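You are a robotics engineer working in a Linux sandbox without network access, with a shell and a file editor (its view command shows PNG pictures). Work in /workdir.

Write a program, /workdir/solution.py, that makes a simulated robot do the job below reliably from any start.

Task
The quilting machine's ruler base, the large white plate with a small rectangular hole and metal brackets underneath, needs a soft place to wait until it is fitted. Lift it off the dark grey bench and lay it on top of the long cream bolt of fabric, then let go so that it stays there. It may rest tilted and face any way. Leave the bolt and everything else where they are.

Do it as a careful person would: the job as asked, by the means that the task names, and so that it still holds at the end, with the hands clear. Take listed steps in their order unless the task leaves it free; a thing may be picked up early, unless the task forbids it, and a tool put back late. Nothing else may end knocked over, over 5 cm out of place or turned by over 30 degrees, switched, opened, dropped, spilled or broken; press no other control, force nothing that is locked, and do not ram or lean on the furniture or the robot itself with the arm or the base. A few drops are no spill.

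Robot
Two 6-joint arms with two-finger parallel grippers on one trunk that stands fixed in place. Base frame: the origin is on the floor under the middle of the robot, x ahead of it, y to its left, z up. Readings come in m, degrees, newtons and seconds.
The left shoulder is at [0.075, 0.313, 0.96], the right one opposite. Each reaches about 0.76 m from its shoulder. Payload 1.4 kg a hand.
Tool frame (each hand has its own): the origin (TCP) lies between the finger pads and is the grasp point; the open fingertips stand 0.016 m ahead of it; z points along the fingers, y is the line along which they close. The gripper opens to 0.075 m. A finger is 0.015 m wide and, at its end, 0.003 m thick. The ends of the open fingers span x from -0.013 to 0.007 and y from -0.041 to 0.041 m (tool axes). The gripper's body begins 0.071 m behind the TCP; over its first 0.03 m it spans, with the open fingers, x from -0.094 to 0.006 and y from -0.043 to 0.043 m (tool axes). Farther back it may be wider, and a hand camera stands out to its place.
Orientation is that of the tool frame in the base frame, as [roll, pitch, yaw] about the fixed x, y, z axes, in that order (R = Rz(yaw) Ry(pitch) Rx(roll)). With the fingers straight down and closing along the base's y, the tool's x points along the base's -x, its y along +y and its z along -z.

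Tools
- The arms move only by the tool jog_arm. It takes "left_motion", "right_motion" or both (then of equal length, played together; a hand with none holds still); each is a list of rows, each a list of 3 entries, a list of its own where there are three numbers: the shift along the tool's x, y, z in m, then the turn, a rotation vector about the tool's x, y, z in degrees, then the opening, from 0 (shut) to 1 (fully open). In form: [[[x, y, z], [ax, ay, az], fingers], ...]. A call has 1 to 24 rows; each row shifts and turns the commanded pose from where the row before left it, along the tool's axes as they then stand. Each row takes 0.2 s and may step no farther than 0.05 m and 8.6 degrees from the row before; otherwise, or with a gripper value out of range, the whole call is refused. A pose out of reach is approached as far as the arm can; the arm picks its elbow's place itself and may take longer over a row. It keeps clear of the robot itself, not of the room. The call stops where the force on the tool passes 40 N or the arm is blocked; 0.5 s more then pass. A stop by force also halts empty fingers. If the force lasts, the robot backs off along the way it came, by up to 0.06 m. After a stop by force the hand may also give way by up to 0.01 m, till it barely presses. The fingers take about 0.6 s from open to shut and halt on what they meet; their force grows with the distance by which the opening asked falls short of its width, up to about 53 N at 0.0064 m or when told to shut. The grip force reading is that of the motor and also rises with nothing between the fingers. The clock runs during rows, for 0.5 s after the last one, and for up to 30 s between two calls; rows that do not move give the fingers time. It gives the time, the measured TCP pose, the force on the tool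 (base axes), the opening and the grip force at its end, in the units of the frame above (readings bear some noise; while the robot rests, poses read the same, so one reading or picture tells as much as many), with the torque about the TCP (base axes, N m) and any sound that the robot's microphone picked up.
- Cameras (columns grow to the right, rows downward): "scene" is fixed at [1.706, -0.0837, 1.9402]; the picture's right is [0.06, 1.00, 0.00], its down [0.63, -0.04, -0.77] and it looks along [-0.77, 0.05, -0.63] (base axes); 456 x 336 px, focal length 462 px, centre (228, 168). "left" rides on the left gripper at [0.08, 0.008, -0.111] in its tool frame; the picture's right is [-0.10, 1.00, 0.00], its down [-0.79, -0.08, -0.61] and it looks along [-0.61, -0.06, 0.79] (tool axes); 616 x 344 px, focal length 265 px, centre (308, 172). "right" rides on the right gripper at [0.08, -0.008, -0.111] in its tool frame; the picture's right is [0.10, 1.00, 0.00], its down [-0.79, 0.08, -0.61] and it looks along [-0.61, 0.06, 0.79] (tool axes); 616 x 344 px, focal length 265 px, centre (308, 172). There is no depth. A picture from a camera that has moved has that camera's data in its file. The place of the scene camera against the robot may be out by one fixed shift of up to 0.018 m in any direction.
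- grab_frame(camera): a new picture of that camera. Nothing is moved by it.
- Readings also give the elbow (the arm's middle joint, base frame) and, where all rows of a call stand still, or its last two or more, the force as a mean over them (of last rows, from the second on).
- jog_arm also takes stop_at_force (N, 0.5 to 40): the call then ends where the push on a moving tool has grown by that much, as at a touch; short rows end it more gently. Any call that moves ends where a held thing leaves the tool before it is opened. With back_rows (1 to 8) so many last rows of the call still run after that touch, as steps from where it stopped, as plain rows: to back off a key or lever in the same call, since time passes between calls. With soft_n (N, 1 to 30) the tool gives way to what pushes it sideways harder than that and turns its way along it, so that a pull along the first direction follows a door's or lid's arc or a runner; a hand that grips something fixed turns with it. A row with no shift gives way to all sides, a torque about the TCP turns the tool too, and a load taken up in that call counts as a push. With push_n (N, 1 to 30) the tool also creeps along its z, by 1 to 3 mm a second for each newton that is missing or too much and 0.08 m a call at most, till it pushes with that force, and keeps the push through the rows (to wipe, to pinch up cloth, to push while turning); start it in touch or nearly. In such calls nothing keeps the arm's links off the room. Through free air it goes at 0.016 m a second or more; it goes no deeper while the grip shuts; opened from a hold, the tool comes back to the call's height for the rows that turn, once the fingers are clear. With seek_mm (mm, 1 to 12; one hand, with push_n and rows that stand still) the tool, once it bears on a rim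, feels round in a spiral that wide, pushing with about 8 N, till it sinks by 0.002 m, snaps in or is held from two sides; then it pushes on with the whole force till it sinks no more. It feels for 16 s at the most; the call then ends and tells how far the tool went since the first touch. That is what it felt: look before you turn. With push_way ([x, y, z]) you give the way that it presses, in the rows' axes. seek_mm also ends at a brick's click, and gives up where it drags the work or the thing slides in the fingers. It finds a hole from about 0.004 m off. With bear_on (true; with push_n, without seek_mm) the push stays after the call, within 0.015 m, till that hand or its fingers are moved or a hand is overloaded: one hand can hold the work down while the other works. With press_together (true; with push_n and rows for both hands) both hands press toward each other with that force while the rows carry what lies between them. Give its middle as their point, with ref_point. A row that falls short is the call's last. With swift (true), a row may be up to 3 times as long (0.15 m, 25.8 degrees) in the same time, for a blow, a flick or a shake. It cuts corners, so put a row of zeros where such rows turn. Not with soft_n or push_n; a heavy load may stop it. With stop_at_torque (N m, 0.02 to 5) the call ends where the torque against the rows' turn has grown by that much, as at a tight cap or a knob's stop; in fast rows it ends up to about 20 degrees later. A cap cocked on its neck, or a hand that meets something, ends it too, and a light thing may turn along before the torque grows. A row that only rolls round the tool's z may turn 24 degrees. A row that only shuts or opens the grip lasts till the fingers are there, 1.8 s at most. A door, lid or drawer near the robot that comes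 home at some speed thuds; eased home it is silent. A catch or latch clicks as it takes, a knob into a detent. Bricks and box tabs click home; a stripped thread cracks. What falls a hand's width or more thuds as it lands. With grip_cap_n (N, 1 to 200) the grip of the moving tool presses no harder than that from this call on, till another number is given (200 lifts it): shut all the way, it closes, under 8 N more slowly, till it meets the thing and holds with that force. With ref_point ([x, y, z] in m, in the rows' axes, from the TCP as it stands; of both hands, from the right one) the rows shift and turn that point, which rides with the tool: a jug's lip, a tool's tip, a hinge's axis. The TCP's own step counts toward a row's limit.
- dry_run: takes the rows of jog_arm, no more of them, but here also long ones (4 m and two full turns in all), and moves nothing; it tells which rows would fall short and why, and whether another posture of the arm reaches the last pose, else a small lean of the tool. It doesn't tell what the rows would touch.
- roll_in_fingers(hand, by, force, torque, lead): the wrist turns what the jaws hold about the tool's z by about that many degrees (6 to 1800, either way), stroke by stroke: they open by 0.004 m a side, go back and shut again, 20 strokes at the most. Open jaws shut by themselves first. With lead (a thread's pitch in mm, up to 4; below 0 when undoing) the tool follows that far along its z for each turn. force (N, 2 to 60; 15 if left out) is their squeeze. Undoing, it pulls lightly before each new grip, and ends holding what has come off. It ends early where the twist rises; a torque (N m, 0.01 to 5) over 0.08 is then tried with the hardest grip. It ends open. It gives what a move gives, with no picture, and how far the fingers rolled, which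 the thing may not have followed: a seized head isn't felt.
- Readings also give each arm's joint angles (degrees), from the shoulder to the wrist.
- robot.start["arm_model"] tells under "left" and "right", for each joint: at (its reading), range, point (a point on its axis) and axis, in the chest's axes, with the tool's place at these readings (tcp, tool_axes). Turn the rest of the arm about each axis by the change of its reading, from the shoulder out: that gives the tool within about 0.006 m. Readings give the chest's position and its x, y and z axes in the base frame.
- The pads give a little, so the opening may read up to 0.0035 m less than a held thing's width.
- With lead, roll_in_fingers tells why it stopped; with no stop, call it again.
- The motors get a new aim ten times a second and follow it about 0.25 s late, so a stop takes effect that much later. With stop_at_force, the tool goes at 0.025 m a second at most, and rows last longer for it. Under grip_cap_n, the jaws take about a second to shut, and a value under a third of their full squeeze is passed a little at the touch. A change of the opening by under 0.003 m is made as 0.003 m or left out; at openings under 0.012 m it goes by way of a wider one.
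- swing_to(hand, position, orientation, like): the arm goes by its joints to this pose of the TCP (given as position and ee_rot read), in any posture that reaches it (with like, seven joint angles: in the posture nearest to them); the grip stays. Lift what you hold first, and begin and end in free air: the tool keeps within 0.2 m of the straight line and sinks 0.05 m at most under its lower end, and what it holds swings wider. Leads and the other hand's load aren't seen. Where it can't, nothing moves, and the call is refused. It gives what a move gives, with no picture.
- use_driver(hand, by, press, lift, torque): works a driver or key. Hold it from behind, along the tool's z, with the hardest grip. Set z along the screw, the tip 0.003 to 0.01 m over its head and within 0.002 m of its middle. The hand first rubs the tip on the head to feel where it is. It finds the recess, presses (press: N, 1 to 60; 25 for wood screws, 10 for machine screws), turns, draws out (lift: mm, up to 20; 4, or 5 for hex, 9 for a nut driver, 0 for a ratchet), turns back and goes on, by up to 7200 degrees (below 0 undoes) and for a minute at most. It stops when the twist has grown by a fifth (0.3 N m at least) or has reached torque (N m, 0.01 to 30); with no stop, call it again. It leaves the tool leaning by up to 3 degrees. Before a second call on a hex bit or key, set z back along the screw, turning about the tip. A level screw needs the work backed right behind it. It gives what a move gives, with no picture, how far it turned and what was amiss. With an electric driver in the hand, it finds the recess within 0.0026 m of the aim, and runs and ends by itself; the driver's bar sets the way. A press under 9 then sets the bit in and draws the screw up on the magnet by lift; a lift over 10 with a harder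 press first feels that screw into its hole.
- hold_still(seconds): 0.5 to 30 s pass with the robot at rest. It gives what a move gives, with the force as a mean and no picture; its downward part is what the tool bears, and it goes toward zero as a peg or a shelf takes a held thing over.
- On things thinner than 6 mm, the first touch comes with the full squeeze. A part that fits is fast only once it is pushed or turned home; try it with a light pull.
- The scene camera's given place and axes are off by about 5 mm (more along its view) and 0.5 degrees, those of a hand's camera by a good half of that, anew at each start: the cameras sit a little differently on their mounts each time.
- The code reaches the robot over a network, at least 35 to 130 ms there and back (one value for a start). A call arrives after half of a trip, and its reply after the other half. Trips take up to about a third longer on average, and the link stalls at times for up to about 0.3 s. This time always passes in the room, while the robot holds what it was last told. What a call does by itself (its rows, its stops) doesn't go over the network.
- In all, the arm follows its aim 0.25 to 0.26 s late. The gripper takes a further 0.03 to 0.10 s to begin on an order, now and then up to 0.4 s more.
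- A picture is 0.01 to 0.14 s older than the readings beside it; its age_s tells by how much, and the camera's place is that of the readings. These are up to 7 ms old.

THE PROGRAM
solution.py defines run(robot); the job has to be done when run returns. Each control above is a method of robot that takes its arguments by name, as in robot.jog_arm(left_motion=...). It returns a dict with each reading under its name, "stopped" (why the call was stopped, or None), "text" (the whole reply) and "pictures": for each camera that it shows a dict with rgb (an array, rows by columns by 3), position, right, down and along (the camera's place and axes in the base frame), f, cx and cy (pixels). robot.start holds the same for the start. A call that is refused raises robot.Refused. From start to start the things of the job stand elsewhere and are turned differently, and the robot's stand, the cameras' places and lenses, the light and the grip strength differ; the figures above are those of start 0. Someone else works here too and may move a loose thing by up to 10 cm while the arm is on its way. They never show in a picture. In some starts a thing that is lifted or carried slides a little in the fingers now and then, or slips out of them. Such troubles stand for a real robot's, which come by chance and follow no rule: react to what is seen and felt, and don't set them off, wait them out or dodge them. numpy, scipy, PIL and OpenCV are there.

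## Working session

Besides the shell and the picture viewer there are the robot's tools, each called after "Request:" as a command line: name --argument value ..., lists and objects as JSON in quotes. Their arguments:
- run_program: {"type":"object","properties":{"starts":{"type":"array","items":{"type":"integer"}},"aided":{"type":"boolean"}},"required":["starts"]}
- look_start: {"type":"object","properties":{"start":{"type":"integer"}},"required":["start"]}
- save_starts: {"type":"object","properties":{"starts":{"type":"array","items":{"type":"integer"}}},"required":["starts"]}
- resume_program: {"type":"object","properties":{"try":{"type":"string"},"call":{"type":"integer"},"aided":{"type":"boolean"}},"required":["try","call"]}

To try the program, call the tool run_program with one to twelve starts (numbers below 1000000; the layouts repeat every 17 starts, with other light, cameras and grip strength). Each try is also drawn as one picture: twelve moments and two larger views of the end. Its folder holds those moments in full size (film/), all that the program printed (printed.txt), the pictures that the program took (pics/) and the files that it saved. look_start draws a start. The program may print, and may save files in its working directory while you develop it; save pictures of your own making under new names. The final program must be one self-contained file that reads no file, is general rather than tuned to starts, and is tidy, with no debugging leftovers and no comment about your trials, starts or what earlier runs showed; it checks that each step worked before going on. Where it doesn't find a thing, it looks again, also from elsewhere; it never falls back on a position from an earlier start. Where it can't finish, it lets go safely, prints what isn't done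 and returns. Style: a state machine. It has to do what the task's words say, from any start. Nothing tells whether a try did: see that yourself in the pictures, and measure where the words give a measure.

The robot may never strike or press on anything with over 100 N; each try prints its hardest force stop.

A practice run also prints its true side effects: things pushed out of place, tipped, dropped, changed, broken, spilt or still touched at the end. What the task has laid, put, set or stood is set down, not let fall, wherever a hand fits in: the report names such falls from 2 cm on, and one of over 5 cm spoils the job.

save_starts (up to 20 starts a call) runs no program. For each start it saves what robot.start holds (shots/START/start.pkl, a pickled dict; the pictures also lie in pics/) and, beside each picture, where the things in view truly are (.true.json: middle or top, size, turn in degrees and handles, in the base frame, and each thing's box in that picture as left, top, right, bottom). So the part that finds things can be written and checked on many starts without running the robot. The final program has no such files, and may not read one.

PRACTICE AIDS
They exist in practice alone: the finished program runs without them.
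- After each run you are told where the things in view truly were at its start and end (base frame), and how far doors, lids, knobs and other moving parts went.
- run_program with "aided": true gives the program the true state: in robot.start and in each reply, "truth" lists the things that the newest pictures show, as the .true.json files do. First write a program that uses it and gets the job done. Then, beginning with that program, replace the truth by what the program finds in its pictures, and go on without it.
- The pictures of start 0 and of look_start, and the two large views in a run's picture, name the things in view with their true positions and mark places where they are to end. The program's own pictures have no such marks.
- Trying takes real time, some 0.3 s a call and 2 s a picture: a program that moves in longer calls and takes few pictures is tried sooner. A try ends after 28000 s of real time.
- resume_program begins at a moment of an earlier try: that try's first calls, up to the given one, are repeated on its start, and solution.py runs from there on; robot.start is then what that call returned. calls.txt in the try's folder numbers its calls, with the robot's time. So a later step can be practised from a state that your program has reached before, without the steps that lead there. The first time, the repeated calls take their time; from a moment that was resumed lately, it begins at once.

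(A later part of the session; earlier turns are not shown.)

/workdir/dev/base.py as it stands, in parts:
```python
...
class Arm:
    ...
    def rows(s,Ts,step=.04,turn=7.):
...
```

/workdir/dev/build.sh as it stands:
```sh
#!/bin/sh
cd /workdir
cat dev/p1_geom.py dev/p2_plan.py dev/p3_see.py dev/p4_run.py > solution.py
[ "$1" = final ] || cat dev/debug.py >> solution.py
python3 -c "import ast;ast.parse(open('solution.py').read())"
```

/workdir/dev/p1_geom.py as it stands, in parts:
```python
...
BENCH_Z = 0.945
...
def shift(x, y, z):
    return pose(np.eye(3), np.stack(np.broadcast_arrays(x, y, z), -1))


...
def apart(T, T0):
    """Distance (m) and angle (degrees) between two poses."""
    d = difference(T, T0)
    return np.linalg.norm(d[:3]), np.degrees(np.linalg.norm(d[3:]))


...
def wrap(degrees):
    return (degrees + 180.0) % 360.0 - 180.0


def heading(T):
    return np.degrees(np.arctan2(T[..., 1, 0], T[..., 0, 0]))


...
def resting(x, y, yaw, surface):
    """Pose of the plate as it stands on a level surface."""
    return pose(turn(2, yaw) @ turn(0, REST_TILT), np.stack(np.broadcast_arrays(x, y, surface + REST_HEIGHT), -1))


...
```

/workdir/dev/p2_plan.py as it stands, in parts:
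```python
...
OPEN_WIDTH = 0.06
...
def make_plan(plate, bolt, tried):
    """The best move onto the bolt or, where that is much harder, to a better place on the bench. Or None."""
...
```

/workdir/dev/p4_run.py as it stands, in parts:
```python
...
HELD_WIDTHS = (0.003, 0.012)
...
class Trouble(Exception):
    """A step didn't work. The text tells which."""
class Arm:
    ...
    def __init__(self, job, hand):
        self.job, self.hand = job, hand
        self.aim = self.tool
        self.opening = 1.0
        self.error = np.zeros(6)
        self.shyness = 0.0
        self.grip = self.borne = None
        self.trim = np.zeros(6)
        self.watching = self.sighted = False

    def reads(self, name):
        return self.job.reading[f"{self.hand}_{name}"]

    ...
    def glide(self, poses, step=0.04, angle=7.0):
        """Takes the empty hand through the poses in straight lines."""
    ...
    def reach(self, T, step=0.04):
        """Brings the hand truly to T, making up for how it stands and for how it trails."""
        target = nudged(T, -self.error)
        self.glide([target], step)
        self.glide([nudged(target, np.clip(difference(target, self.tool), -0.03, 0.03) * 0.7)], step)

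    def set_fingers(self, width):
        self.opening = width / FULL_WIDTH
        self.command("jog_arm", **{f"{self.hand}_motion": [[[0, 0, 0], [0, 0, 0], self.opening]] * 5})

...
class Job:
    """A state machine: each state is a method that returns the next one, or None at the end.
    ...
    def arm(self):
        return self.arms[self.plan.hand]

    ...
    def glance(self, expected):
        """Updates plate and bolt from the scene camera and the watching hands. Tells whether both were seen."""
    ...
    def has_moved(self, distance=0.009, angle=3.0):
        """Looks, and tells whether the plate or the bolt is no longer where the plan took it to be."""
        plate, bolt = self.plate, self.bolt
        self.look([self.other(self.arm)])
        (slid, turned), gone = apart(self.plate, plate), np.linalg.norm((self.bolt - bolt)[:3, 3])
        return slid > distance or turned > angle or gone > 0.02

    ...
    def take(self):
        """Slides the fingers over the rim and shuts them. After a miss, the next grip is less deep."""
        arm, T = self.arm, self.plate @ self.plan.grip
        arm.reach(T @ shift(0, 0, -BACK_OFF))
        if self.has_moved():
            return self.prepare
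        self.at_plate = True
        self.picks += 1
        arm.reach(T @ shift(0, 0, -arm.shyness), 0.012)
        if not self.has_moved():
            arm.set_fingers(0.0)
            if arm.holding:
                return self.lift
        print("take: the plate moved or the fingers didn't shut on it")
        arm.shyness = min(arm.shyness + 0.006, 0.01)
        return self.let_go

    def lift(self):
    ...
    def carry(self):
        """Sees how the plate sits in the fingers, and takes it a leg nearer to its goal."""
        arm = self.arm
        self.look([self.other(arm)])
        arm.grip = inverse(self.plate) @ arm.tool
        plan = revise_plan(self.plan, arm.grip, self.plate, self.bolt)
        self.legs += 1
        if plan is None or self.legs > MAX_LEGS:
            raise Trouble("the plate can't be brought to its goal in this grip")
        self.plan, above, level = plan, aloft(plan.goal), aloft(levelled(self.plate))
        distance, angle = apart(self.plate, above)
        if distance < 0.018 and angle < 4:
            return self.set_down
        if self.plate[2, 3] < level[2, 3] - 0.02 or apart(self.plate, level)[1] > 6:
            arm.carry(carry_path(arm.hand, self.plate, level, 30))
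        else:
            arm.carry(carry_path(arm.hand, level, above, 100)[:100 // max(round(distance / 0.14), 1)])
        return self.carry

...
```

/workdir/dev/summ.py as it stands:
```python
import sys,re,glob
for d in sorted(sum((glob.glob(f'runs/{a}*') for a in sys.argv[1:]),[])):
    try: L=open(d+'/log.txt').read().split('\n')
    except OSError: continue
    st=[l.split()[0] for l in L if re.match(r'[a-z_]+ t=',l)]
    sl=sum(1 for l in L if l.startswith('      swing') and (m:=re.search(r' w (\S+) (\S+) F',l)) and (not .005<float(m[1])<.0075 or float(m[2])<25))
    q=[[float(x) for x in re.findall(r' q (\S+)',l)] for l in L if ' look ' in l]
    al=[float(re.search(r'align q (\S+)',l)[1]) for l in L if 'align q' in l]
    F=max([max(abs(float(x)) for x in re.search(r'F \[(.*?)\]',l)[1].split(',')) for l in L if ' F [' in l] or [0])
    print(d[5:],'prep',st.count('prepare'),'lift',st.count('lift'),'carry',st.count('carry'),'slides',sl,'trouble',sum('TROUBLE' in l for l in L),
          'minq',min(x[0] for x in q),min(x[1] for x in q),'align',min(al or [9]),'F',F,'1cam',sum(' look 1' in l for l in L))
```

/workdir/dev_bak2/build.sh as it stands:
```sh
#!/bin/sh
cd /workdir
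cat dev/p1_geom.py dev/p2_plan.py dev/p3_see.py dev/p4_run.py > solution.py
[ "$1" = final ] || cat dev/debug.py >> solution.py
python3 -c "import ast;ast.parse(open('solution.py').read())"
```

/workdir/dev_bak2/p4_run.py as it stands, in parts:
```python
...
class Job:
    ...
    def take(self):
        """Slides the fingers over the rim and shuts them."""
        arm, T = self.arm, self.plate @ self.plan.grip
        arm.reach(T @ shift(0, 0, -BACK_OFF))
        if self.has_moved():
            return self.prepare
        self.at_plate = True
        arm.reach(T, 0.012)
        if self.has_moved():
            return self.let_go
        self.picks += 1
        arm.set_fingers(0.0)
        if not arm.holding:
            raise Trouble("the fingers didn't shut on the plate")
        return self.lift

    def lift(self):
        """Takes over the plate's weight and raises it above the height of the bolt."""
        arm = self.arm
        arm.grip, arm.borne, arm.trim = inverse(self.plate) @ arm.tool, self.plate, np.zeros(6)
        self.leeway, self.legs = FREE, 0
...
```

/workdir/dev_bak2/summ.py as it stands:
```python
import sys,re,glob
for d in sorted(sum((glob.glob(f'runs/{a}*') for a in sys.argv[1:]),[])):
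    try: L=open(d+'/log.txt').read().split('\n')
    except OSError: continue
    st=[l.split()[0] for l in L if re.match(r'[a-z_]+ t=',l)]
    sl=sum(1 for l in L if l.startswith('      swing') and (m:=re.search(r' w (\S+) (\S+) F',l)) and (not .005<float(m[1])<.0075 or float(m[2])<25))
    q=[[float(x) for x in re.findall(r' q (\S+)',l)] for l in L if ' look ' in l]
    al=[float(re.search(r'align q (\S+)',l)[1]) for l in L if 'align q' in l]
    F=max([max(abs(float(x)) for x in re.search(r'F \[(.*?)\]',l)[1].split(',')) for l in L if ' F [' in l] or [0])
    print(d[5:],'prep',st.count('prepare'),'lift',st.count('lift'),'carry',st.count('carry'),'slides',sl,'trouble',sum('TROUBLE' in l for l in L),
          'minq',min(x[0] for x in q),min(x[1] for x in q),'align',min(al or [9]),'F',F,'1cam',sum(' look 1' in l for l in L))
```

```bash
cd /workdir && python3 - <<'E'
def sub(f,a,b):
    s=open(f).read(); assert s.count(a)==1,(f,a,s.count(a)); open(f,'w').write(s.replace(a,b))
R='dev/p4_run.py';P='dev/p2_plan.py'
sub(R,'''        arm.reach(T @ shift(0, 0, -arm.shyness), 0.012)
        if not self.has_moved():
            arm.set_fingers(0.0)
            if arm.holding:
                return self.lift
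        print("take: the plate moved or the fingers didn't shut on it")
        arm.shyness = min(arm.shyness + 0.006, 0.01)
        return self.let_go
''','''        arm.reach(T, 0.012)
        if self.has_moved(0.018, 4.0):
            raise Trouble("the plate moved as the fingers went in")
        for _ in range(3):
            arm.set_fingers(0.0)
            if arm.holding:
                return self.lift
            if arm.reads("width") < HELD_WIDTHS[0]:
                break
            arm.set_fingers(OPEN_WIDTH)
            arm.glide([arm.aim @ shift(0, 0, -0.009)])
        raise Trouble("the fingers didn't shut on the plate")
''')
sub(R,'''"""Slides the fingers over the rim and shuts them. After a miss, the next grip is less deep."""''','''"""Slides the fingers over the rim and shuts them; less deep, if they stop short of the plate's faces."""''')
sub(R,'''        self.shyness = 0.0
''','')
sub(R,'''        distance, angle = apart(self.plate, above)
        if distance < 0.018 and angle < 4:
''','''        distance, angle = np.linalg.norm((self.plate - above)[:2, 3]), apart(self.plate, above)[1]
        if distance < 0.016 and angle < 4 and self.plate[2, 3] > plan.goal[2, 3] + 0.008:
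''')
E
sh dev/build.sh
```

```text
(no output)
```

Request:
run_program --starts '[1007,47,38,2012,2013,2014,2015,2016,2017,2018,2019,2020]'

```text
start 1007: the program ran to its end; ended at 87 s after 87 calls; force stops 0; side effects: none; picture: runs/025_start1007/film.png
truly, at the start (base frame, m): ruler base middle [0.528, 0.263, 0.974], turned 3.0 degrees; fabric bolt middle [0.592, -0.216, 0.967], turned -156.0 degrees; left bench drawer middle [0.525, 0.474, 0.847], slid to 0.0 (shut 0.0, open 0.34); hex key middle [0.65, 0.45, 0.947], turned -80.0 degrees; right bench drawer middle [0.525, -0.094, 0.847], slid to 0.0 (shut 0.0, open 0.34)
truly, at the end (base frame, m): ruler base middle [0.573, -0.222, 1.017], turned -42.0 degrees; fabric bolt middle [0.592, -0.216, 0.966], turned -156.0 degrees
truly, parts that move: left bench drawer slides from 0 (shut) to 340 (open) mm: 0 at the start, 0 to 0 on the way, 0 at the end; right bench drawer slides from 0 (shut) to 340 (open) mm: 0 at the start, 0 to 0 on the way, 0 at the end; knurled clamp knob turns from 0 (shut) to 1584 (open) degrees: 0 at the start, 0 to 0.1 on the way, 0.1 at the end
Done: the ruler base lies on the bolt.

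start 47: the program ran to its end; ended at 85 s after 86 calls; force stops 0; side effects: none; picture: runs/025_start47/film.png
truly, at the start (base frame, m): ruler base middle [0.577, 0.267, 0.974], turned 3.0 degrees; fabric bolt middle [0.717, -0.168, 0.967], turned -73.0 degrees; knurled clamp knob middle [0.524, 0.308, 0.958], turned to 0.0 degrees (shut 0.0, open 1584.0); left bench drawer middle [0.575, 0.474, 0.847], slid to 0.0 (shut 0.0, open 0.34)
truly, at the end (base frame, m): ruler base middle [0.709, -0.146, 1.017], turned 10.0 degrees; fabric bolt middle [0.717, -0.168, 0.966], turned -73.0 degrees
truly, parts that move: knurled clamp knob turns from 0 (shut) to 1584 (open) degrees: 0 at the start, 0 to 0 on the way, 0 at the end; left bench drawer slides from 0 (shut) to 340 (open) mm: 0 at the start, 0 to 0 on the way, 0 at the end
Done: the ruler base lies on the bolt.

start 38: the program ran to its end; ended at 75 s after 84 calls; force stops 0; side effects: none; picture: runs/025_start38/film.png
truly, at the start (base frame, m): ruler base middle [0.529, 0.263, 0.974], turned 2.0 degrees; fabric bolt middle [0.592, -0.216, 0.967], turned -156.0 degrees; clamp bracket middle [0.479, 0.29, 1.001], slid to -0.0 (shut -0.002, open 0.0); left bench drawer middle [0.525, 0.474, 0.847], slid to 0.0 (shut 0.0, open 0.34); right bench drawer middle [0.525, -0.094, 0.847], slid to 0.0 (shut 0.0, open 0.34)
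truly, at the end (base frame, m): ruler base middle [0.576, -0.216, 1.017], turned -42.0 degrees; fabric bolt middle [0.592, -0.216, 0.966], turned -156.0 degrees
truly, parts that move: clamp bracket slides from -2 (shut) to 0 (open) mm: -0 at the start, -0 to -0 on the way, 0 at the end; left bench drawer slides from 0 (shut) to 340 (open) mm: 0 at the start, 0 to 0 on the way, 0 at the end; right bench drawer slides from 0 (shut) to 340 (open) mm: 0 at the start, 0 to 0 on the way, 0 at the end; knurled clamp knob turns from 0 (shut) to 1584 (open) degrees: 0 at the start, 0 to 0 on the way, 0 at the end
Done: the ruler base lies on the bolt.

start 2012: the program ran to its end; ended at 67 s after 76 calls; force stops 0; side effects: none; picture: runs/025_start2012/film.png
truly, at the start (base frame, m): ruler base middle [0.578, 0.263, 0.974], turned 3.0 degrees; fabric bolt middle [0.688, -0.178, 0.967], turned -99.0 degrees; clamp bracket middle [0.528, 0.29, 1.001], slid to 0.0 (shut -0.002, open 0.0); knurled clamp knob middle [0.525, 0.305, 0.958], turned to 0.0 degrees (shut 0.0, open 1584.0); left bench drawer middle [0.575, 0.474, 0.847], slid to 0.0 (shut 0.0, open 0.34); hex key middle [0.7, 0.45, 0.947], turned -80.0 degrees
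truly, at the end (base frame, m): ruler base middle [0.689, -0.164, 1.017], turned -10.0 degrees; fabric bolt middle [0.688, -0.178, 0.966], turned -99.0 degrees
truly, parts that move: clamp bracket slides from -2 (shut) to 0 (open) mm: 0 at the start, 0 to 0 on the way, 0 at the end; knurled clamp knob turns from 0 (shut) to 1584 (open) degrees: 0 at the start, 0 to 0 on the way, 0 at the end; left bench drawer slides from 0 (shut) to 340 (open) mm: 0 at the start, 0 to 0 on the way, 0 at the end
Done: the ruler base lies on the bolt.

start 2013: the program ran to its end; ended at 171 s after 176 calls; force stops 0; side effects: none; picture: runs/025_start2013/film.png
truly, at the start (base frame, m): ruler base middle [0.578, 0.213, 0.974], turned 3.0 degrees; fabric bolt middle [0.798, -0.216, 0.967], turned 22.0 degrees; clamp bracket middle [0.528, 0.24, 1.001], slid to 0.0 (shut -0.002, open 0.0); knurled clamp knob middle [0.525, 0.255, 0.958], turned to 0.0 degrees (shut 0.0, open 1584.0); left bench drawer middle [0.575, 0.424, 0.847], slid to 0.0 (shut 0.0, open 0.34); hex key middle [0.7, 0.4, 0.947], turned -80.0 degrees
truly, at the end (base frame, m): ruler base middle [0.78, -0.213, 1.016], turned 76.0 degrees; fabric bolt middle [0.798, -0.216, 0.966], turned 22.0 degrees; clamp bracket middle [0.74, -0.253, 1.043], slid to 0.0 (shut -0.002, open 0.0); knurled clamp knob middle [0.725, -0.252, 1.0], turned to 0.0 degrees (shut 0.0, open 1584.0)
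truly, parts that move: clamp bracket slides from -2 (shut) to 0 (open) mm: 0 at the start, 0 to 0 on the way, 0 at the end; knurled clamp knob turns from 0 (shut) to 1584 (open) degrees: 0 at the start, 0 to 0 on the way, 0 at the end; left bench drawer slides from 0 (shut) to 340 (open) mm: 0 at the start, 0 to 0 on the way, 0 at the end; right bench drawer slides from 0 (shut) to 340 (open) mm: 0 at the start, 0 to 0 on the way, 0 at the end
Done: the ruler base lies on the bolt.

start 2014: the program ran to its end; ended at 82 s after 87 calls; force stops 0; side effects: none; picture: runs/025_start2014/film.png
truly, at the start (base frame, m): ruler base middle [0.528, 0.263, 0.974], turned 3.0 degrees; fabric bolt middle [0.694, -0.083, 0.967], turned 11.0 degrees; clamp bracket middle [0.478, 0.29, 1.001], slid to 0.0 (shut -0.002, open 0.0); left bench drawer middle [0.525, 0.474, 0.847], slid to 0.0 (shut 0.0, open 0.34); hex key middle [0.65, 0.45, 0.947], turned -80.0 degrees; right bench drawer middle [0.525, -0.094, 0.847], slid to 0.0 (shut 0.0, open 0.34)
truly, at the end (base frame, m): ruler base middle [0.668, -0.087, 1.017], turned -55.0 degrees; fabric bolt middle [0.694, -0.083, 0.966], turned 11.0 degrees
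truly, parts that move: clamp bracket slides from -2 (shut) to 0 (open) mm: 0 at the start, 0 to 0 on the way, 0 at the end; left bench drawer slides from 0 (shut) to 340 (open) mm: 0 at the start, 0 to 0 on the way, 0 at the end; right bench drawer slides from 0 (shut) to 340 (open) mm: 0 at the start, 0 to 0 on the way, 0 at the end; knurled clamp knob turns from 0 (shut) to 1584 (open) degrees: 0 at the start, 0 to 0 on the way, 0 at the end
Done: the ruler base lies on the bolt.

start 2015: the program ran to its end; ended at 94 s after 97 calls; force stops 0; side effects: none; picture: runs/025_start2015/film.png
truly, at the start (base frame, m): ruler base middle [0.528, 0.263, 0.974], turned 3.0 degrees; fabric bolt middle [0.693, -0.229, 0.967], turned 26.0 degrees; knurled clamp knob middle [0.475, 0.305, 0.958], turned to 0.0 degrees (shut 0.0, open 1584.0); clamp bracket middle [0.478, 0.29, 1.001], slid to 0.0 (shut -0.002, open 0.0); left bench drawer middle [0.525, 0.474, 0.847], slid to 0.0 (shut 0.0, open 0.34); hex key middle [0.65, 0.45, 0.947], turned -80.0 degrees; terry wiping pad middle [0.65, 0.59, 0.956]
truly, at the end (base frame, m): ruler base middle [0.687, -0.232, 1.017], turned -41.0 degrees; fabric bolt middle [0.693, -0.229, 0.966], turned 26.0 degrees
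truly, parts that move: knurled clamp knob turns from 0 (shut) to 1584 (open) degrees: 0 at the start, 0 to 0 on the way, 0 at the end; clamp bracket slides from -2 (shut) to 0 (open) mm: 0 at the start, 0 to 0 on the way, 0 at the end; left bench drawer slides from 0 (shut) to 340 (open) mm: 0 at the start, 0 to 0 on the way, 0 at the end
Done: the ruler base lies on the bolt.

start 2016: the program ran to its end; ended at 92 s after 96 calls; force stops 0; side effects: none; picture: runs/025_start2016/film.png
truly, at the start (base frame, m): ruler base middle [0.578, 0.269, 0.974], turned 0.0 degrees; fabric bolt middle [0.757, -0.098, 0.967], turned -29.0 degrees; knurled clamp knob middle [0.527, 0.313, 0.958], turned to 0.0 degrees (shut 0.0, open 1584.0); left bench drawer middle [0.575, 0.474, 0.847], slid to 0.0 (shut 0.0, open 0.34)
truly, at the end (base frame, m): ruler base middle [0.714, -0.06, 1.016], turned 34.0 degrees; fabric bolt middle [0.757, -0.098, 0.966], turned -29.0 degrees
truly, parts that move: knurled clamp knob turns from 0 (shut) to 1584 (open) degrees: 0 at the start, 0 to 0.7 on the way, 0.7 at the end; left bench drawer slides from 0 (shut) to 340 (open) mm: 0 at the start, 0 to 0 on the way, 0 at the end
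Done: the ruler base lies on the bolt.

start 2017: the program ran to its end; ended at 88 s after 96 calls; force stops 0; side effects: none; picture: runs/025_start2017/film.png
truly, at the start (base frame, m): ruler base middle [0.578, 0.313, 0.974], turned 3.0 degrees; fabric bolt middle [0.708, -0.162, 0.967], turned 148.0 degrees; knurled clamp knob middle [0.525, 0.355, 0.958], turned to 0.0 degrees (shut 0.0, open 1584.0); left bench drawer middle [0.575, 0.524, 0.847], slid to 0.0 (shut 0.0, open 0.34); hex key middle [0.7, 0.5, 0.947], turned -80.0 degrees
truly, at the end (base frame, m): ruler base middle [0.662, -0.127, 1.016], turned 31.0 degrees; fabric bolt middle [0.708, -0.162, 0.966], turned 148.0 degrees
truly, parts that move: knurled clamp knob turns from 0 (shut) to 1584 (open) degrees: 0 at the start, 0 to 0.1 on the way, 0.1 at the end; left bench drawer slides from 0 (shut) to 340 (open) mm: 0 at the start, 0 to 0 on the way, 0 at the end; clamp bracket slides from -2 (shut) to 0 (open) mm: 0 at the start, 0 to 0 on the way, 0 at the end; right bench drawer slides from 0 (shut) to 340 (open) mm: 0 at the start, 0 to 0 on the way, 0 at the end
Done: the ruler base lies on the bolt.

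start 2018: the program ran to its end; ended at 99 s after 107 calls; force stops 0; side effects: none; picture: runs/025_start2018/film.png
truly, at the start (base frame, m): ruler base middle [0.528, 0.218, 0.974], turned 0.0 degrees; fabric bolt middle [0.65, -0.173, 0.967], turned -37.0 degrees; clamp bracket middle [0.48, 0.248, 1.001], slid to -0.0 (shut -0.002, open 0.0); knurled clamp knob middle [0.477, 0.263, 0.958], turned to 0.0 degrees (shut 0.0, open 1584.0); left bench drawer middle [0.525, 0.424, 0.847], slid to 0.0 (shut 0.0, open 0.34); hex key middle [0.65, 0.4, 0.947], turned -80.0 degrees; terry wiping pad middle [0.65, 0.54, 0.956]
truly, at the end (base frame, m): ruler base middle [0.629, -0.158, 1.016], turned 26.0 degrees; fabric bolt middle [0.65, -0.173, 0.966], turned -37.0 degrees
truly, parts that move: clamp bracket slides from -2 (shut) to 0 (open) mm: -0 at the start, -0 to -0 on the way, 0 at the end; knurled clamp knob turns from 0 (shut) to 1584 (open) degrees: 0 at the start, 0 to 0 on the way, 0 at the end; left bench drawer slides from 0 (shut) to 340 (open) mm: 0 at the start, 0 to 0 on the way, 0 at the end
Done: the ruler base lies on the bolt.

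start 2019: the program ran to its end; ended at 88 s after 89 calls; force stops 0; side effects: none; picture: runs/025_start2019/film.png
truly, at the start (base frame, m): ruler base middle [0.577, 0.267, 0.974], turned 3.0 degrees; fabric bolt middle [0.717, -0.168, 0.967], turned -73.0 degrees; knurled clamp knob middle [0.524, 0.308, 0.958], turned to 0.0 degrees (shut 0.0, open 1584.0); left bench drawer middle [0.575, 0.474, 0.847], slid to 0.0 (shut 0.0, open 0.34)
truly, at the end (base frame, m): ruler base middle [0.713, -0.152, 1.017], turned 16.0 degrees; fabric bolt middle [0.717, -0.168, 0.966], turned -73.0 degrees
truly, parts that move: knurled clamp knob turns from 0 (shut) to 1584 (open) degrees: 0 at the start, 0 to 0.4 on the way, 0.4 at the end; left bench drawer slides from 0 (shut) to 340 (open) mm: 0 at the start, 0 to 0 on the way, 0 at the end; right bench drawer slides from 0 (shut) to 340 (open) mm: 0 at the start, 0 to 0 on the way, 0 at the end
Done: the ruler base lies on the bolt.

start 2020: the program ran to its end; ended at 86 s after 88 calls; force stops 0; side effects: none; picture: runs/025_start2020/film.png
truly, at the start (base frame, m): ruler base middle [0.578, 0.213, 0.974], turned 3.0 degrees; fabric bolt middle [0.723, -0.237, 0.967], turned 132.0 degrees; clamp bracket middle [0.528, 0.24, 1.001], slid to 0.0 (shut -0.002, open 0.0); knurled clamp knob middle [0.525, 0.255, 0.958], turned to 0.0 degrees (shut 0.0, open 1584.0); left bench drawer middle [0.575, 0.424, 0.847], slid to 0.0 (shut 0.0, open 0.34)
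truly, at the end (base frame, m): ruler base middle [0.678, -0.177, 1.017], turned 21.0 degrees; fabric bolt middle [0.723, -0.237, 0.966], turned 132.0 degrees
truly, parts that move: clamp bracket slides from -2 (shut) to 0 (open) mm: 0 at the start, 0 to 0 on the way, 0 at the end; knurled clamp knob turns from 0 (shut) to 1584 (open) degrees: 0 at the start, 0 to 1.5 on the way, 1.2 at the end; left bench drawer slides from 0 (shut) to 340 (open) mm: 0 at the start, 0 to 0 on the way, 0 at the end; right bench drawer slides from 0 (shut) to 340 (open) mm: 0 at the start, 0 to 0 on the way, 0 at the end
Done: the ruler base lies on the bolt.
```

```bash
cd /workdir && python3 dev/summ.py 025; for s in 1007 47 38; do grep -A12 "^take" runs/025_start$s/log.txt | grep jog | cut -c1-200; echo; done
```

```text
025_start1007 prep 1 lift 1 carry 5 slides 0 trouble 0 minq 0.7 0.42 align 0.4 F 15.4 1cam 1
025_start2012 prep 1 lift 1 carry 4 slides 0 trouble 0 minq 0.98 0.57 align 0.53 F 14.5 1cam 1
025_start2013 prep 2 lift 2 carry 5 slides 0 trouble 0 minq 0.91 0.38 align 0.53 F 17.3 1cam 1
025_start2014 prep 1 lift 1 carry 4 slides 1 trouble 0 minq 1.0 0.57 align 0.58 F 14.8 1cam 1
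025_start2015 prep 1 lift 1 carry 6 slides 0 trouble 0 minq 1.0 0.49 align 0.33 F 14.1 1cam 1
025_start2016 prep 1 lift 1 carry 4 slides 0 trouble 0 minq 0.92 0.45 align 0.18 F 14.5 1cam 1
025_start2017 prep 1 lift 1 carry 4 slides 0 trouble 0 minq 0.96 0.53 align 0.32 F 14.6 1cam 1
025_start2018 prep 1 lift 1 carry 5 slides 1 trouble 0 minq 0.94 0.36 align 0.38 F 15.9 1cam 1
025_start2019 prep 1 lift 1 carry 4 slides 0 trouble 0 minq 0.92 0.32 align 0.33 F 15.7 1cam 1
025_start2020 prep 1 lift 1 carry 4 slides 0 trouble 0 minq 1.0 0.42 align 0.19 F 16.2 1cam 1
025_start38 prep 1 lift 1 carry 5 slides 0 trouble 0 minq 0.8 0.37 align 0.46 F 16.4 1cam 1
025_start47 prep 1 lift 1 carry 4 slides 0 trouble 0 minq 0.81 0.36 align 0.38 F 15.6 1cam 1
      jog_a l t 14.1 q [-54.8 -17.2 124.6  48.   14.1  -2. ] off [ 0.   0.1  1.  -2.7 -0.5  1.8] e [-0.002 -0.001  0.002] w 0.06 0.0 F [-0.2, -0.5, 0.1]  
      jog_a l t 15.0 q [-54.7 -17.3 125.6  44.4  14.    0.1] off [-0.1  0.1  0.8 -1.3 -0.7  1.1] e [-0.     0.001  0.001] w 0.06 0.0 F [-0.1, 1.4, 2.1]  
      jog_a l t 17.8 q [-33.2 -16.8 138.5  -9.9  29.8  42.8] off [ 0.7  1.2  0.1  1.3  0.9 -1.2] e [-0.001  0.002  0.01 ] w 0.06 0.1 F [-5.9, -2.5, -0.6]  
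      jog_a l t 18.7 q [-32.3 -15.1 138.6  -8.8  30.8  41.4] off [ 0.4  0.3  0.1  0.9  0.6 -0.6] e [0.    0.001 0.005] w 0.06 0.0 F [-1.3, -0.6, 0.9]  
      jog_a l t 20.9 q [-32.2 -15.1 138.   -9.6  29.1  41.7] off [ 0.3  0.3  0.7  1.7  2.3 -0.9] e [-0.    -0.002  0.012] w 0.0374 53.0 F [-1.3, 0.7, -0.2]  
      jog_a l t 22.7 q [-32.2 -15.1 138.   -7.8  29.8  41.2] off [ 0.3  0.3  0.7 -0.1  1.6 -0.4] e [-0.001 -0.001  0.007] w 0.0605 0.0 F [-2.5, -1.0, 0.1]  
      jog_a l t 23.8 q [-33.5 -15.1 137.8  -5.1  29.6  39.3] off [-0.2 -0.9  0.9 -0.2  0.2 -0. ] e [0.003 0.001 0.001] w 0.0605 0.0 F [4.4, 3.3, 0.9]  
      jog_a l t 25.6 q [-33.6 -15.9 138.1  -7.2  27.8  40.3] off [-0.1 -0.1  0.6  1.9  2.  -1. ] e [ 0.001 -0.002  0.009] w 0.0374 53.0 F [-0.2, -2.5, -2.5]  
      jog_a l t 27.5 q [-33.6 -15.9 138.1  -5.3  29.1  39.4] off [-0.1 -0.1  0.6 -0.   0.7 -0.1] e [ 0.    -0.001  0.004] w 0.0605 0.0 F [-1.8, -2.3, -0.9]  
      jog_a l t 28.3 q [-35.2 -16.4 138.   -2.9  28.4  37.8] off [-0.3 -0.6  0.5  0.4 -0.2 -0.3] e [0.003 0.    0.   ] w 0.0605 0.0 F [3.4, 0.4, 0.8]  

      jog_a l t 14.5 q [-46.7 -12.8 125.6  20.   18.2  25.2] off [ 0.2 -0.1  0.7 -1.2  0.   0.5] e [-0.     0.001  0.003] w 0.0599 0.0 F [0.2, 1.1, 1.9]  
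      jog_a l t 15.3 q [-46.6 -12.8 126.5  18.2  18.2  25.8] off [ 0.2 -0.1  0.4 -0.3  0.   0.3] e [0.    0.002 0.002] w 0.0599 0.1 F [-0.5, 1.4, 1.6]  
      jog_a l t 18.4 q [-28.6  -4.6 130.5 -13.6  33.4  48. ] off [ 0.2  0.5 -0.5  0.   0.4 -0.2] e [-0.003 -0.001 -0.   ] w 0.0599 0.0 F [-4.2, -0.8, -3.9]  
      jog_a l t 19.2 q [-28.6  -4.  129.8 -13.6  33.5  48. ] off [ 0.3  0.2 -0.3  0.   0.5 -0.4] e [-0.002  0.     0.   ] w 0.0599 0.1 F [-2.6, -1.5, -0.6]  
      jog_a l t 22.5 q [-28.5  -4.  129.5 -14.2  32.5  47.3] off [0.2 0.2 0.  0.6 1.5 0.3] e [-0.002 -0.002  0.004] w 0.0372 60.1 F [-1.5, -0.8, -1.3]  
      jog_a l t 24.3 q [-28.5  -4.  129.5 -13.1  33.2  47.1] off [ 0.2  0.2  0.  -0.5  0.8  0.5] e [-0.002 -0.001  0.001] w 0.0602 0.0 F [-0.8, -1.0, -0.6]  
      jog_a l t 25.1 q [-29.7  -4.4 129.5 -12.3  32.8  46.7] off [-0.1 -0.6  0.4  0.4 -0.1 -0.1] e [0.003 0.001 0.   ] w 0.0602 0.0 F [3.5, 1.4, 0.0]  

      jog_a l t 13.4 q [-55.4 -14.6 121.   57.3  14.4 -10.8] off [-0.5  1.  -0.4  0.4 -0.9 -0.5] e [-0.001 -0.003  0.   ] w 0.06 0.0 F [-0.6, -0.8, 1.7]  
      jog_a l t 14.2 q [-55.8 -13.4 120.9  57.2  13.7 -11.2] off [-0.5  0.6 -0.5  0.6 -0.7 -0.3] e [-0.    -0.002 -0.002] w 0.06 0.0 F [-1.3, 0.5, 1.4]  
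      jog_a l t 16.8 q [-34.1 -16.4 136.1  -4.1  28.3  39.7] off [ 0.4  0.7  0.2  1.5  0.5 -1.6] e [0.    0.001 0.008] w 0.06 0.1 F [-2.3, 1.2, 2.3]  
      jog_a l t 17.7 q [-34.  -15.6 136.2  -2.4  28.6  37.3] off [ 0.6  0.4  0.2  0.8  0.5 -0.3] e [0.    0.003 0.005] w 0.06 0.0 F [0.1, 3.0, 1.2]  
      jog_a l t 19.7 q [-33.8 -15.5 136.4  -4.4  27.1  38.3] off [ 0.4  0.3  0.   2.8  2.  -1.3] e [ 0.   -0.    0.01] w 0.0375 52.7 F [-1.1, -1.2, -1.5]  
      jog_a l t 21.5 q [-33.7 -15.5 136.4  -2.1  28.5  37.2] off [ 0.3  0.3  0.   0.5  0.6 -0.2] e [-0.001  0.     0.003] w 0.0605 0.0 F [-0.3, -1.1, 0.0]  
      jog_a l t 22.3 q [-34.9 -15.4 136.1   1.1  27.8  35.3] off [-0.3 -0.7  0.   0.2 -0.2 -0.2] e [ 0.002 -0.001 -0.003] w 0.0605 0.1 F [2.1, 0.2, -1.3]  
      jog_a l t 24.2 q [-35.  -16.7 136.1  -0.5  25.9  37.6] off [-0.2  0.6  0.   1.8  1.7 -2.5] e [-0.001 -0.005  0.01 ] w 0.006 53.2 F [1.8, 0.0, 3.6]  
```

```bash
cd /workdir && sed -i 's/        for _ in range(3):\n            arm.set_fingers(0.0)/X/' dev/p4_run.py && python3 - <<'E'
f='dev/p4_run.py';s=open(f).read()
a='''        for _ in range(3):
            arm.set_fingers(0.0)''';assert s.count(a)==1
open(f,'w').write(s.replace(a,a.replace('3','4')))
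E
cat > dev/tsee.py <<'E'
import sys,json,pickle,time,glob,os
exec(''.join(open(f'dev/{p}.py').read() for p in ('p1_geom','p2_plan','p3_see','p4_run')))
np.set_printoptions(precision=3,suppress=True,linewidth=200)
class R:
    def __init__(s,start): s.start=start
    def grab_frame(s,camera): return s.start
_adjust=adjust;last=[None]
def adjust(v,t,*a):
    r=_adjust(v,t,*a)
    if a: last[0]=r[0]
    return r
lo,hi=int(sys.argv[1]),int(sys.argv[2]);rows=[]
for s in sorted(int(os.path.basename(d)) for d in glob.glob('shots/*')):
    if not lo<=s<=hi or not os.path.exists(f'shots/{s}/start.pkl'): continue
    job=Job(R(pickle.load(open(f'shots/{s}/start.pkl','rb'))))
    t=json.load(open(f'shots/{s}/pics/000_scene.true.json'))['things']
    p=next((x for x in t if x['name']=='ruler base'),None);b=next((x for x in t if x['name']=='fabric bolt'),None)
    if not job.glance(None): print(s,s%17,'NOT SEEN',bool(p),bool(b)); continue
    P=resting(*p['centre'][:2],p['yaw'],BENCH_Z);P[:2,3]+=.0425*P[:2,2]
    ep,eb=(job.plate-P)[:2,3],job.bolt[:2,3]-b['centre'][:2]
    yp,yb=wrap(heading(job.plate)-p['yaw']),wrap(2*(heading(job.bolt)-b['yaw']))/2
    plan=make_plan(job.plate,job.bolt,[])
    q=[f.quality for f in last[0]]
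    rows.append([np.linalg.norm(ep),np.linalg.norm(ep-eb),abs(yp),abs(yb),-q[0],-q[1]])
    if plan is None or rows[-1][0]>.03 or rows[-1][1]>.015 or abs(yp)>2 or abs(yb)>2.5 or min(q)<.6 or plan.cost>2 or not plan.on_bolt:
        print(s,s%17,ep,eb,'%.1f %.1f'%(yp,yb),np.array(q),plan and (round(plan.cost,2),plan.on_bolt))
print(len(rows),'worst',np.max(rows,0))
E
```

```text
(no output)
```

Request:
save_starts --starts '[300,301,302,303,304,305,306,307,308,309,310,311,312,313,314,315,316,317,318,319]'

```text
shots/300: start.pkl, pics/000_scene.true.json, pics/000_right.true.json, pics/000_left.true.json
shots/301: start.pkl, pics/000_scene.true.json, pics/000_right.true.json, pics/000_left.true.json
shots/302: start.pkl, pics/000_scene.true.json, pics/000_right.true.json, pics/000_left.true.json
shots/303: start.pkl, pics/000_scene.true.json, pics/000_right.true.json, pics/000_left.true.json
shots/304: start.pkl, pics/000_scene.true.json, pics/000_right.true.json, pics/000_left.true.json
shots/305: start.pkl, pics/000_scene.true.json, pics/000_right.true.json, pics/000_left.true.json
shots/306: start.pkl, pics/000_scene.true.json, pics/000_right.true.json, pics/000_left.true.json
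shots/307: start.pkl, pics/000_scene.true.json, pics/000_right.true.json, pics/000_left.true.json
shots/308: start.pkl, pics/000_scene.true.json, pics/000_right.true.json, pics/000_left.true.json
shots/309: start.pkl, pics/000_scene.true.json, pics/000_right.true.json, pics/000_left.true.json
shots/310: start.pkl, pics/000_scene.true.json, pics/000_right.true.json, pics/000_left.true.json
shots/311: start.pkl, pics/000_scene.true.json, pics/000_right.true.json, pics/000_left.true.json
shots/312: start.pkl, pics/000_scene.true.json, pics/000_right.true.json, pics/000_left.true.json
shots/313: start.pkl, pics/000_scene.true.json, pics/000_right.true.json, pics/000_left.true.json
shots/314: start.pkl, pics/000_scene.true.json, pics/000_right.true.json, pics/000_left.true.json
shots/315: start.pkl, pics/000_scene.true.json, pics/000_right.true.json, pics/000_left.true.json
shots/316: start.pkl, pics/000_scene.true.json, pics/000_right.true.json, pics/000_left.true.json
shots/317: start.pkl, pics/000_scene.true.json, pics/000_right.true.json, pics/000_left.true.json
shots/318: start.pkl, pics/000_scene.true.json, pics/000_right.true.json, pics/000_left.true.json
shots/319: start.pkl, pics/000_scene.true.json, pics/000_right.true.json, pics/000_left.true.json
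```

Request:
save_starts --starts '[320,321,322,323,324,325,326,327,328,329,330,331,332,333,334,335,336,337,338,339]'

```text
shots/320: start.pkl, pics/000_scene.true.json, pics/000_right.true.json, pics/000_left.true.json
shots/321: start.pkl, pics/000_scene.true.json, pics/000_right.true.json, pics/000_left.true.json
shots/322: start.pkl, pics/000_scene.true.json, pics/000_right.true.json, pics/000_left.true.json
shots/323: start.pkl, pics/000_scene.true.json, pics/000_right.true.json, pics/000_left.true.json
shots/324: start.pkl, pics/000_scene.true.json, pics/000_right.true.json, pics/000_left.true.json
shots/325: start.pkl, pics/000_scene.true.json, pics/000_right.true.json, pics/000_left.true.json
shots/326: start.pkl, pics/000_scene.true.json, pics/000_right.true.json, pics/000_left.true.json
start 327: the simulator could not run this start; take another
shots/328: start.pkl, pics/000_scene.true.json, pics/000_right.true.json, pics/000_left.true.json
shots/329: start.pkl, pics/000_scene.true.json, pics/000_right.true.json, pics/000_left.true.json
shots/330: start.pkl, pics/000_scene.true.json, pics/000_right.true.json, pics/000_left.true.json
shots/331: start.pkl, pics/000_scene.true.json, pics/000_right.true.json, pics/000_left.true.json
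shots/332: start.pkl, pics/000_scene.true.json, pics/000_right.true.json, pics/000_left.true.json
shots/333: start.pkl, pics/000_scene.true.json, pics/000_right.true.json, pics/000_left.true.json
shots/334: start.pkl, pics/000_scene.true.json, pics/000_right.true.json, pics/000_left.true.json
shots/335: start.pkl, pics/000_scene.true.json, pics/000_right.true.json, pics/000_left.true.json
shots/336: start.pkl, pics/000_scene.true.json, pics/000_right.true.json, pics/000_left.true.json
shots/337: start.pkl, pics/000_scene.true.json, pics/000_right.true.json, pics/000_left.true.json
shots/338: start.pkl, pics/000_scene.true.json, pics/000_right.true.json, pics/000_left.true.json
shots/339: start.pkl, pics/000_scene.true.json, pics/000_right.true.json, pics/000_left.true.json
```

Request:
save_starts --starts '[340,341,342,343,344,345,346,347,348,349,350,351,352,353,354,355,356,357,358,359]'

```text
shots/340: start.pkl, pics/000_scene.true.json, pics/000_right.true.json, pics/000_left.true.json
shots/341: start.pkl, pics/000_scene.true.json, pics/000_right.true.json, pics/000_left.true.json
shots/342: start.pkl, pics/000_scene.true.json, pics/000_right.true.json, pics/000_left.true.json
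shots/343: start.pkl, pics/000_scene.true.json, pics/000_right.true.json, pics/000_left.true.json
shots/344: start.pkl, pics/000_scene.true.json, pics/000_right.true.json, pics/000_left.true.json
shots/345: start.pkl, pics/000_scene.true.json, pics/000_right.true.json, pics/000_left.true.json
shots/346: start.pkl, pics/000_scene.true.json, pics/000_right.true.json, pics/000_left.true.json
shots/347: start.pkl, pics/000_scene.true.json, pics/000_right.true.json, pics/000_left.true.json
shots/348: start.pkl, pics/000_scene.true.json, pics/000_right.true.json, pics/000_left.true.json
shots/349: start.pkl, pics/000_scene.true.json, pics/000_right.true.json, pics/000_left.true.json
shots/350: start.pkl, pics/000_scene.true.json, pics/000_right.true.json, pics/000_left.true.json
shots/351: start.pkl, pics/000_scene.true.json, pics/000_right.true.json, pics/000_left.true.json
shots/352: start.pkl, pics/000_scene.true.json, pics/000_right.true.json, pics/000_left.true.json
shots/353: start.pkl, pics/000_scene.true.json, pics/000_right.true.json, pics/000_left.true.json
shots/354: start.pkl, pics/000_scene.true.json, pics/000_right.true.json, pics/000_left.true.json
shots/355: start.pkl, pics/000_scene.true.json, pics/000_right.true.json, pics/000_left.true.json
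shots/356: start.pkl, pics/000_scene.true.json, pics/000_right.true.json, pics/000_left.true.json
shots/357: start.pkl, pics/000_scene.true.json, pics/000_right.true.json, pics/000_left.true.json
shots/358: start.pkl, pics/000_scene.true.json, pics/000_right.true.json, pics/000_left.true.json
shots/359: start.pkl, pics/000_scene.true.json, pics/000_right.true.json, pics/000_left.true.json
```

Request:
save_starts --starts '[360,361,362,363,364,365,366,367,368,369,370,371,372,373,374,375,376,377,378,379]'

```text
shots/360: start.pkl, pics/000_scene.true.json, pics/000_right.true.json, pics/000_left.true.json
shots/361: start.pkl, pics/000_scene.true.json, pics/000_right.true.json, pics/000_left.true.json
shots/362: start.pkl, pics/000_scene.true.json, pics/000_right.true.json, pics/000_left.true.json
shots/363: start.pkl, pics/000_scene.true.json, pics/000_right.true.json, pics/000_left.true.json
shots/364: start.pkl, pics/000_scene.true.json, pics/000_right.true.json, pics/000_left.true.json
shots/365: start.pkl, pics/000_scene.true.json, pics/000_right.true.json, pics/000_left.true.json
shots/366: start.pkl, pics/000_scene.true.json, pics/000_right.true.json, pics/000_left.true.json
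shots/367: start.pkl, pics/000_scene.true.json, pics/000_right.true.json, pics/000_left.true.json
shots/368: start.pkl, pics/000_scene.true.json, pics/000_right.true.json, pics/000_left.true.json
shots/369: start.pkl, pics/000_scene.true.json, pics/000_right.true.json, pics/000_left.true.json
shots/370: start.pkl, pics/000_scene.true.json, pics/000_right.true.json, pics/000_left.true.json
shots/371: start.pkl, pics/000_scene.true.json, pics/000_right.true.json, pics/000_left.true.json
shots/372: start.pkl, pics/000_scene.true.json, pics/000_right.true.json, pics/000_left.true.json
shots/373: start.pkl, pics/000_scene.true.json, pics/000_right.true.json, pics/000_left.true.json
shots/374: start.pkl, pics/000_scene.true.json, pics/000_right.true.json, pics/000_left.true.json
shots/375: start.pkl, pics/000_scene.true.json, pics/000_right.true.json, pics/000_left.true.json
shots/376: start.pkl, pics/000_scene.true.json, pics/000_right.true.json, pics/000_left.true.json
shots/377: start.pkl, pics/000_scene.true.json, pics/000_right.true.json, pics/000_left.true.json
start 378: the simulator could not run this start; take another
shots/379: start.pkl, pics/000_scene.true.json, pics/000_right.true.json, pics/000_left.true.json
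```

Request:
save_starts --starts '[380,381,382,383,384,385,386,387,388,389,390,391,392,393,394,395,396,397,398,399]'

```text
shots/380: start.pkl, pics/000_scene.true.json, pics/000_right.true.json, pics/000_left.true.json
shots/381: start.pkl, pics/000_scene.true.json, pics/000_right.true.json, pics/000_left.true.json
shots/382: start.pkl, pics/000_scene.true.json, pics/000_right.true.json, pics/000_left.true.json
shots/383: start.pkl, pics/000_scene.true.json, pics/000_right.true.json, pics/000_left.true.json
shots/384: start.pkl, pics/000_scene.true.json, pics/000_right.true.json, pics/000_left.true.json
shots/385: start.pkl, pics/000_scene.true.json, pics/000_right.true.json, pics/000_left.true.json
shots/386: start.pkl, pics/000_scene.true.json, pics/000_right.true.json, pics/000_left.true.json
shots/387: start.pkl, pics/000_scene.true.json, pics/000_right.true.json, pics/000_left.true.json
shots/388: start.pkl, pics/000_scene.true.json, pics/000_right.true.json, pics/000_left.true.json
shots/389: start.pkl, pics/000_scene.true.json, pics/000_right.true.json, pics/000_left.true.json
shots/390: start.pkl, pics/000_scene.true.json, pics/000_right.true.json, pics/000_left.true.json
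shots/391: start.pkl, pics/000_scene.true.json, pics/000_right.true.json, pics/000_left.true.json
shots/392: start.pkl, pics/000_scene.true.json, pics/000_right.true.json, pics/000_left.true.json
shots/393: start.pkl, pics/000_scene.true.json, pics/000_right.true.json, pics/000_left.true.json
shots/394: start.pkl, pics/000_scene.true.json, pics/000_right.true.json, pics/000_left.true.json
shots/395: start.pkl, pics/000_scene.true.json, pics/000_right.true.json, pics/000_left.true.json
shots/396: start.pkl, pics/000_scene.true.json, pics/000_right.true.json, pics/000_left.true.json
shots/397: start.pkl, pics/000_scene.true.json, pics/000_right.true.json, pics/000_left.true.json
shots/398: start.pkl, pics/000_scene.true.json, pics/000_right.true.json, pics/000_left.true.json
shots/399: start.pkl, pics/000_scene.true.json, pics/000_right.true.json, pics/000_left.true.json
```

```bash
cd /workdir && (OMP_NUM_THREADS=1 python3 dev/tsee.py 300 349 > /tmp/a.txt 2>&1 & OMP_NUM_THREADS=1 python3 dev/tsee.py 350 399 > /tmp/b.txt 2>&1; wait); cat /tmp/a.txt /tmp/b.txt
```

```text
308 2 [-0.02  -0.008] [-0.017 -0.007] 0.1 0.7 [1. 1.] (2.17, True)
313 7 [-0.026 -0.012] [-0.025 -0.011] -0.2 0.4 [1. 1.] (2.69, True)
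330 7 [-0.006 -0.005] [-0.007 -0.002] -0.3 0.3 [0.944 1.   ] (2.78, False)
347 7 [-0.001  0.009] [-0.004  0.007] -0.9 -0.2 [1. 1.] (2.78, False)
49 worst [ 0.028  0.012  1.074  1.089 -0.685 -0.612]
364 7 [-0.015 -0.001] [-0.02  -0.003] -0.8 -0.0 [0.782 1.   ] (2.78, False)
381 7 [-0.014 -0.003] [-0.017 -0.004] -0.4 0.2 [0.992 1.   ] (2.78, False)
387 13 [-0.013 -0.003] [-0.001 -0.   ] 2.2 1.9 [0.907 0.871] (0.64, True)
398 7 [-0.007  0.007] [-0.005  0.008] -0.5 0.4 [1. 1.] (2.78, False)
49 worst [ 0.029  0.012  2.242  1.862 -0.77  -0.835]
```

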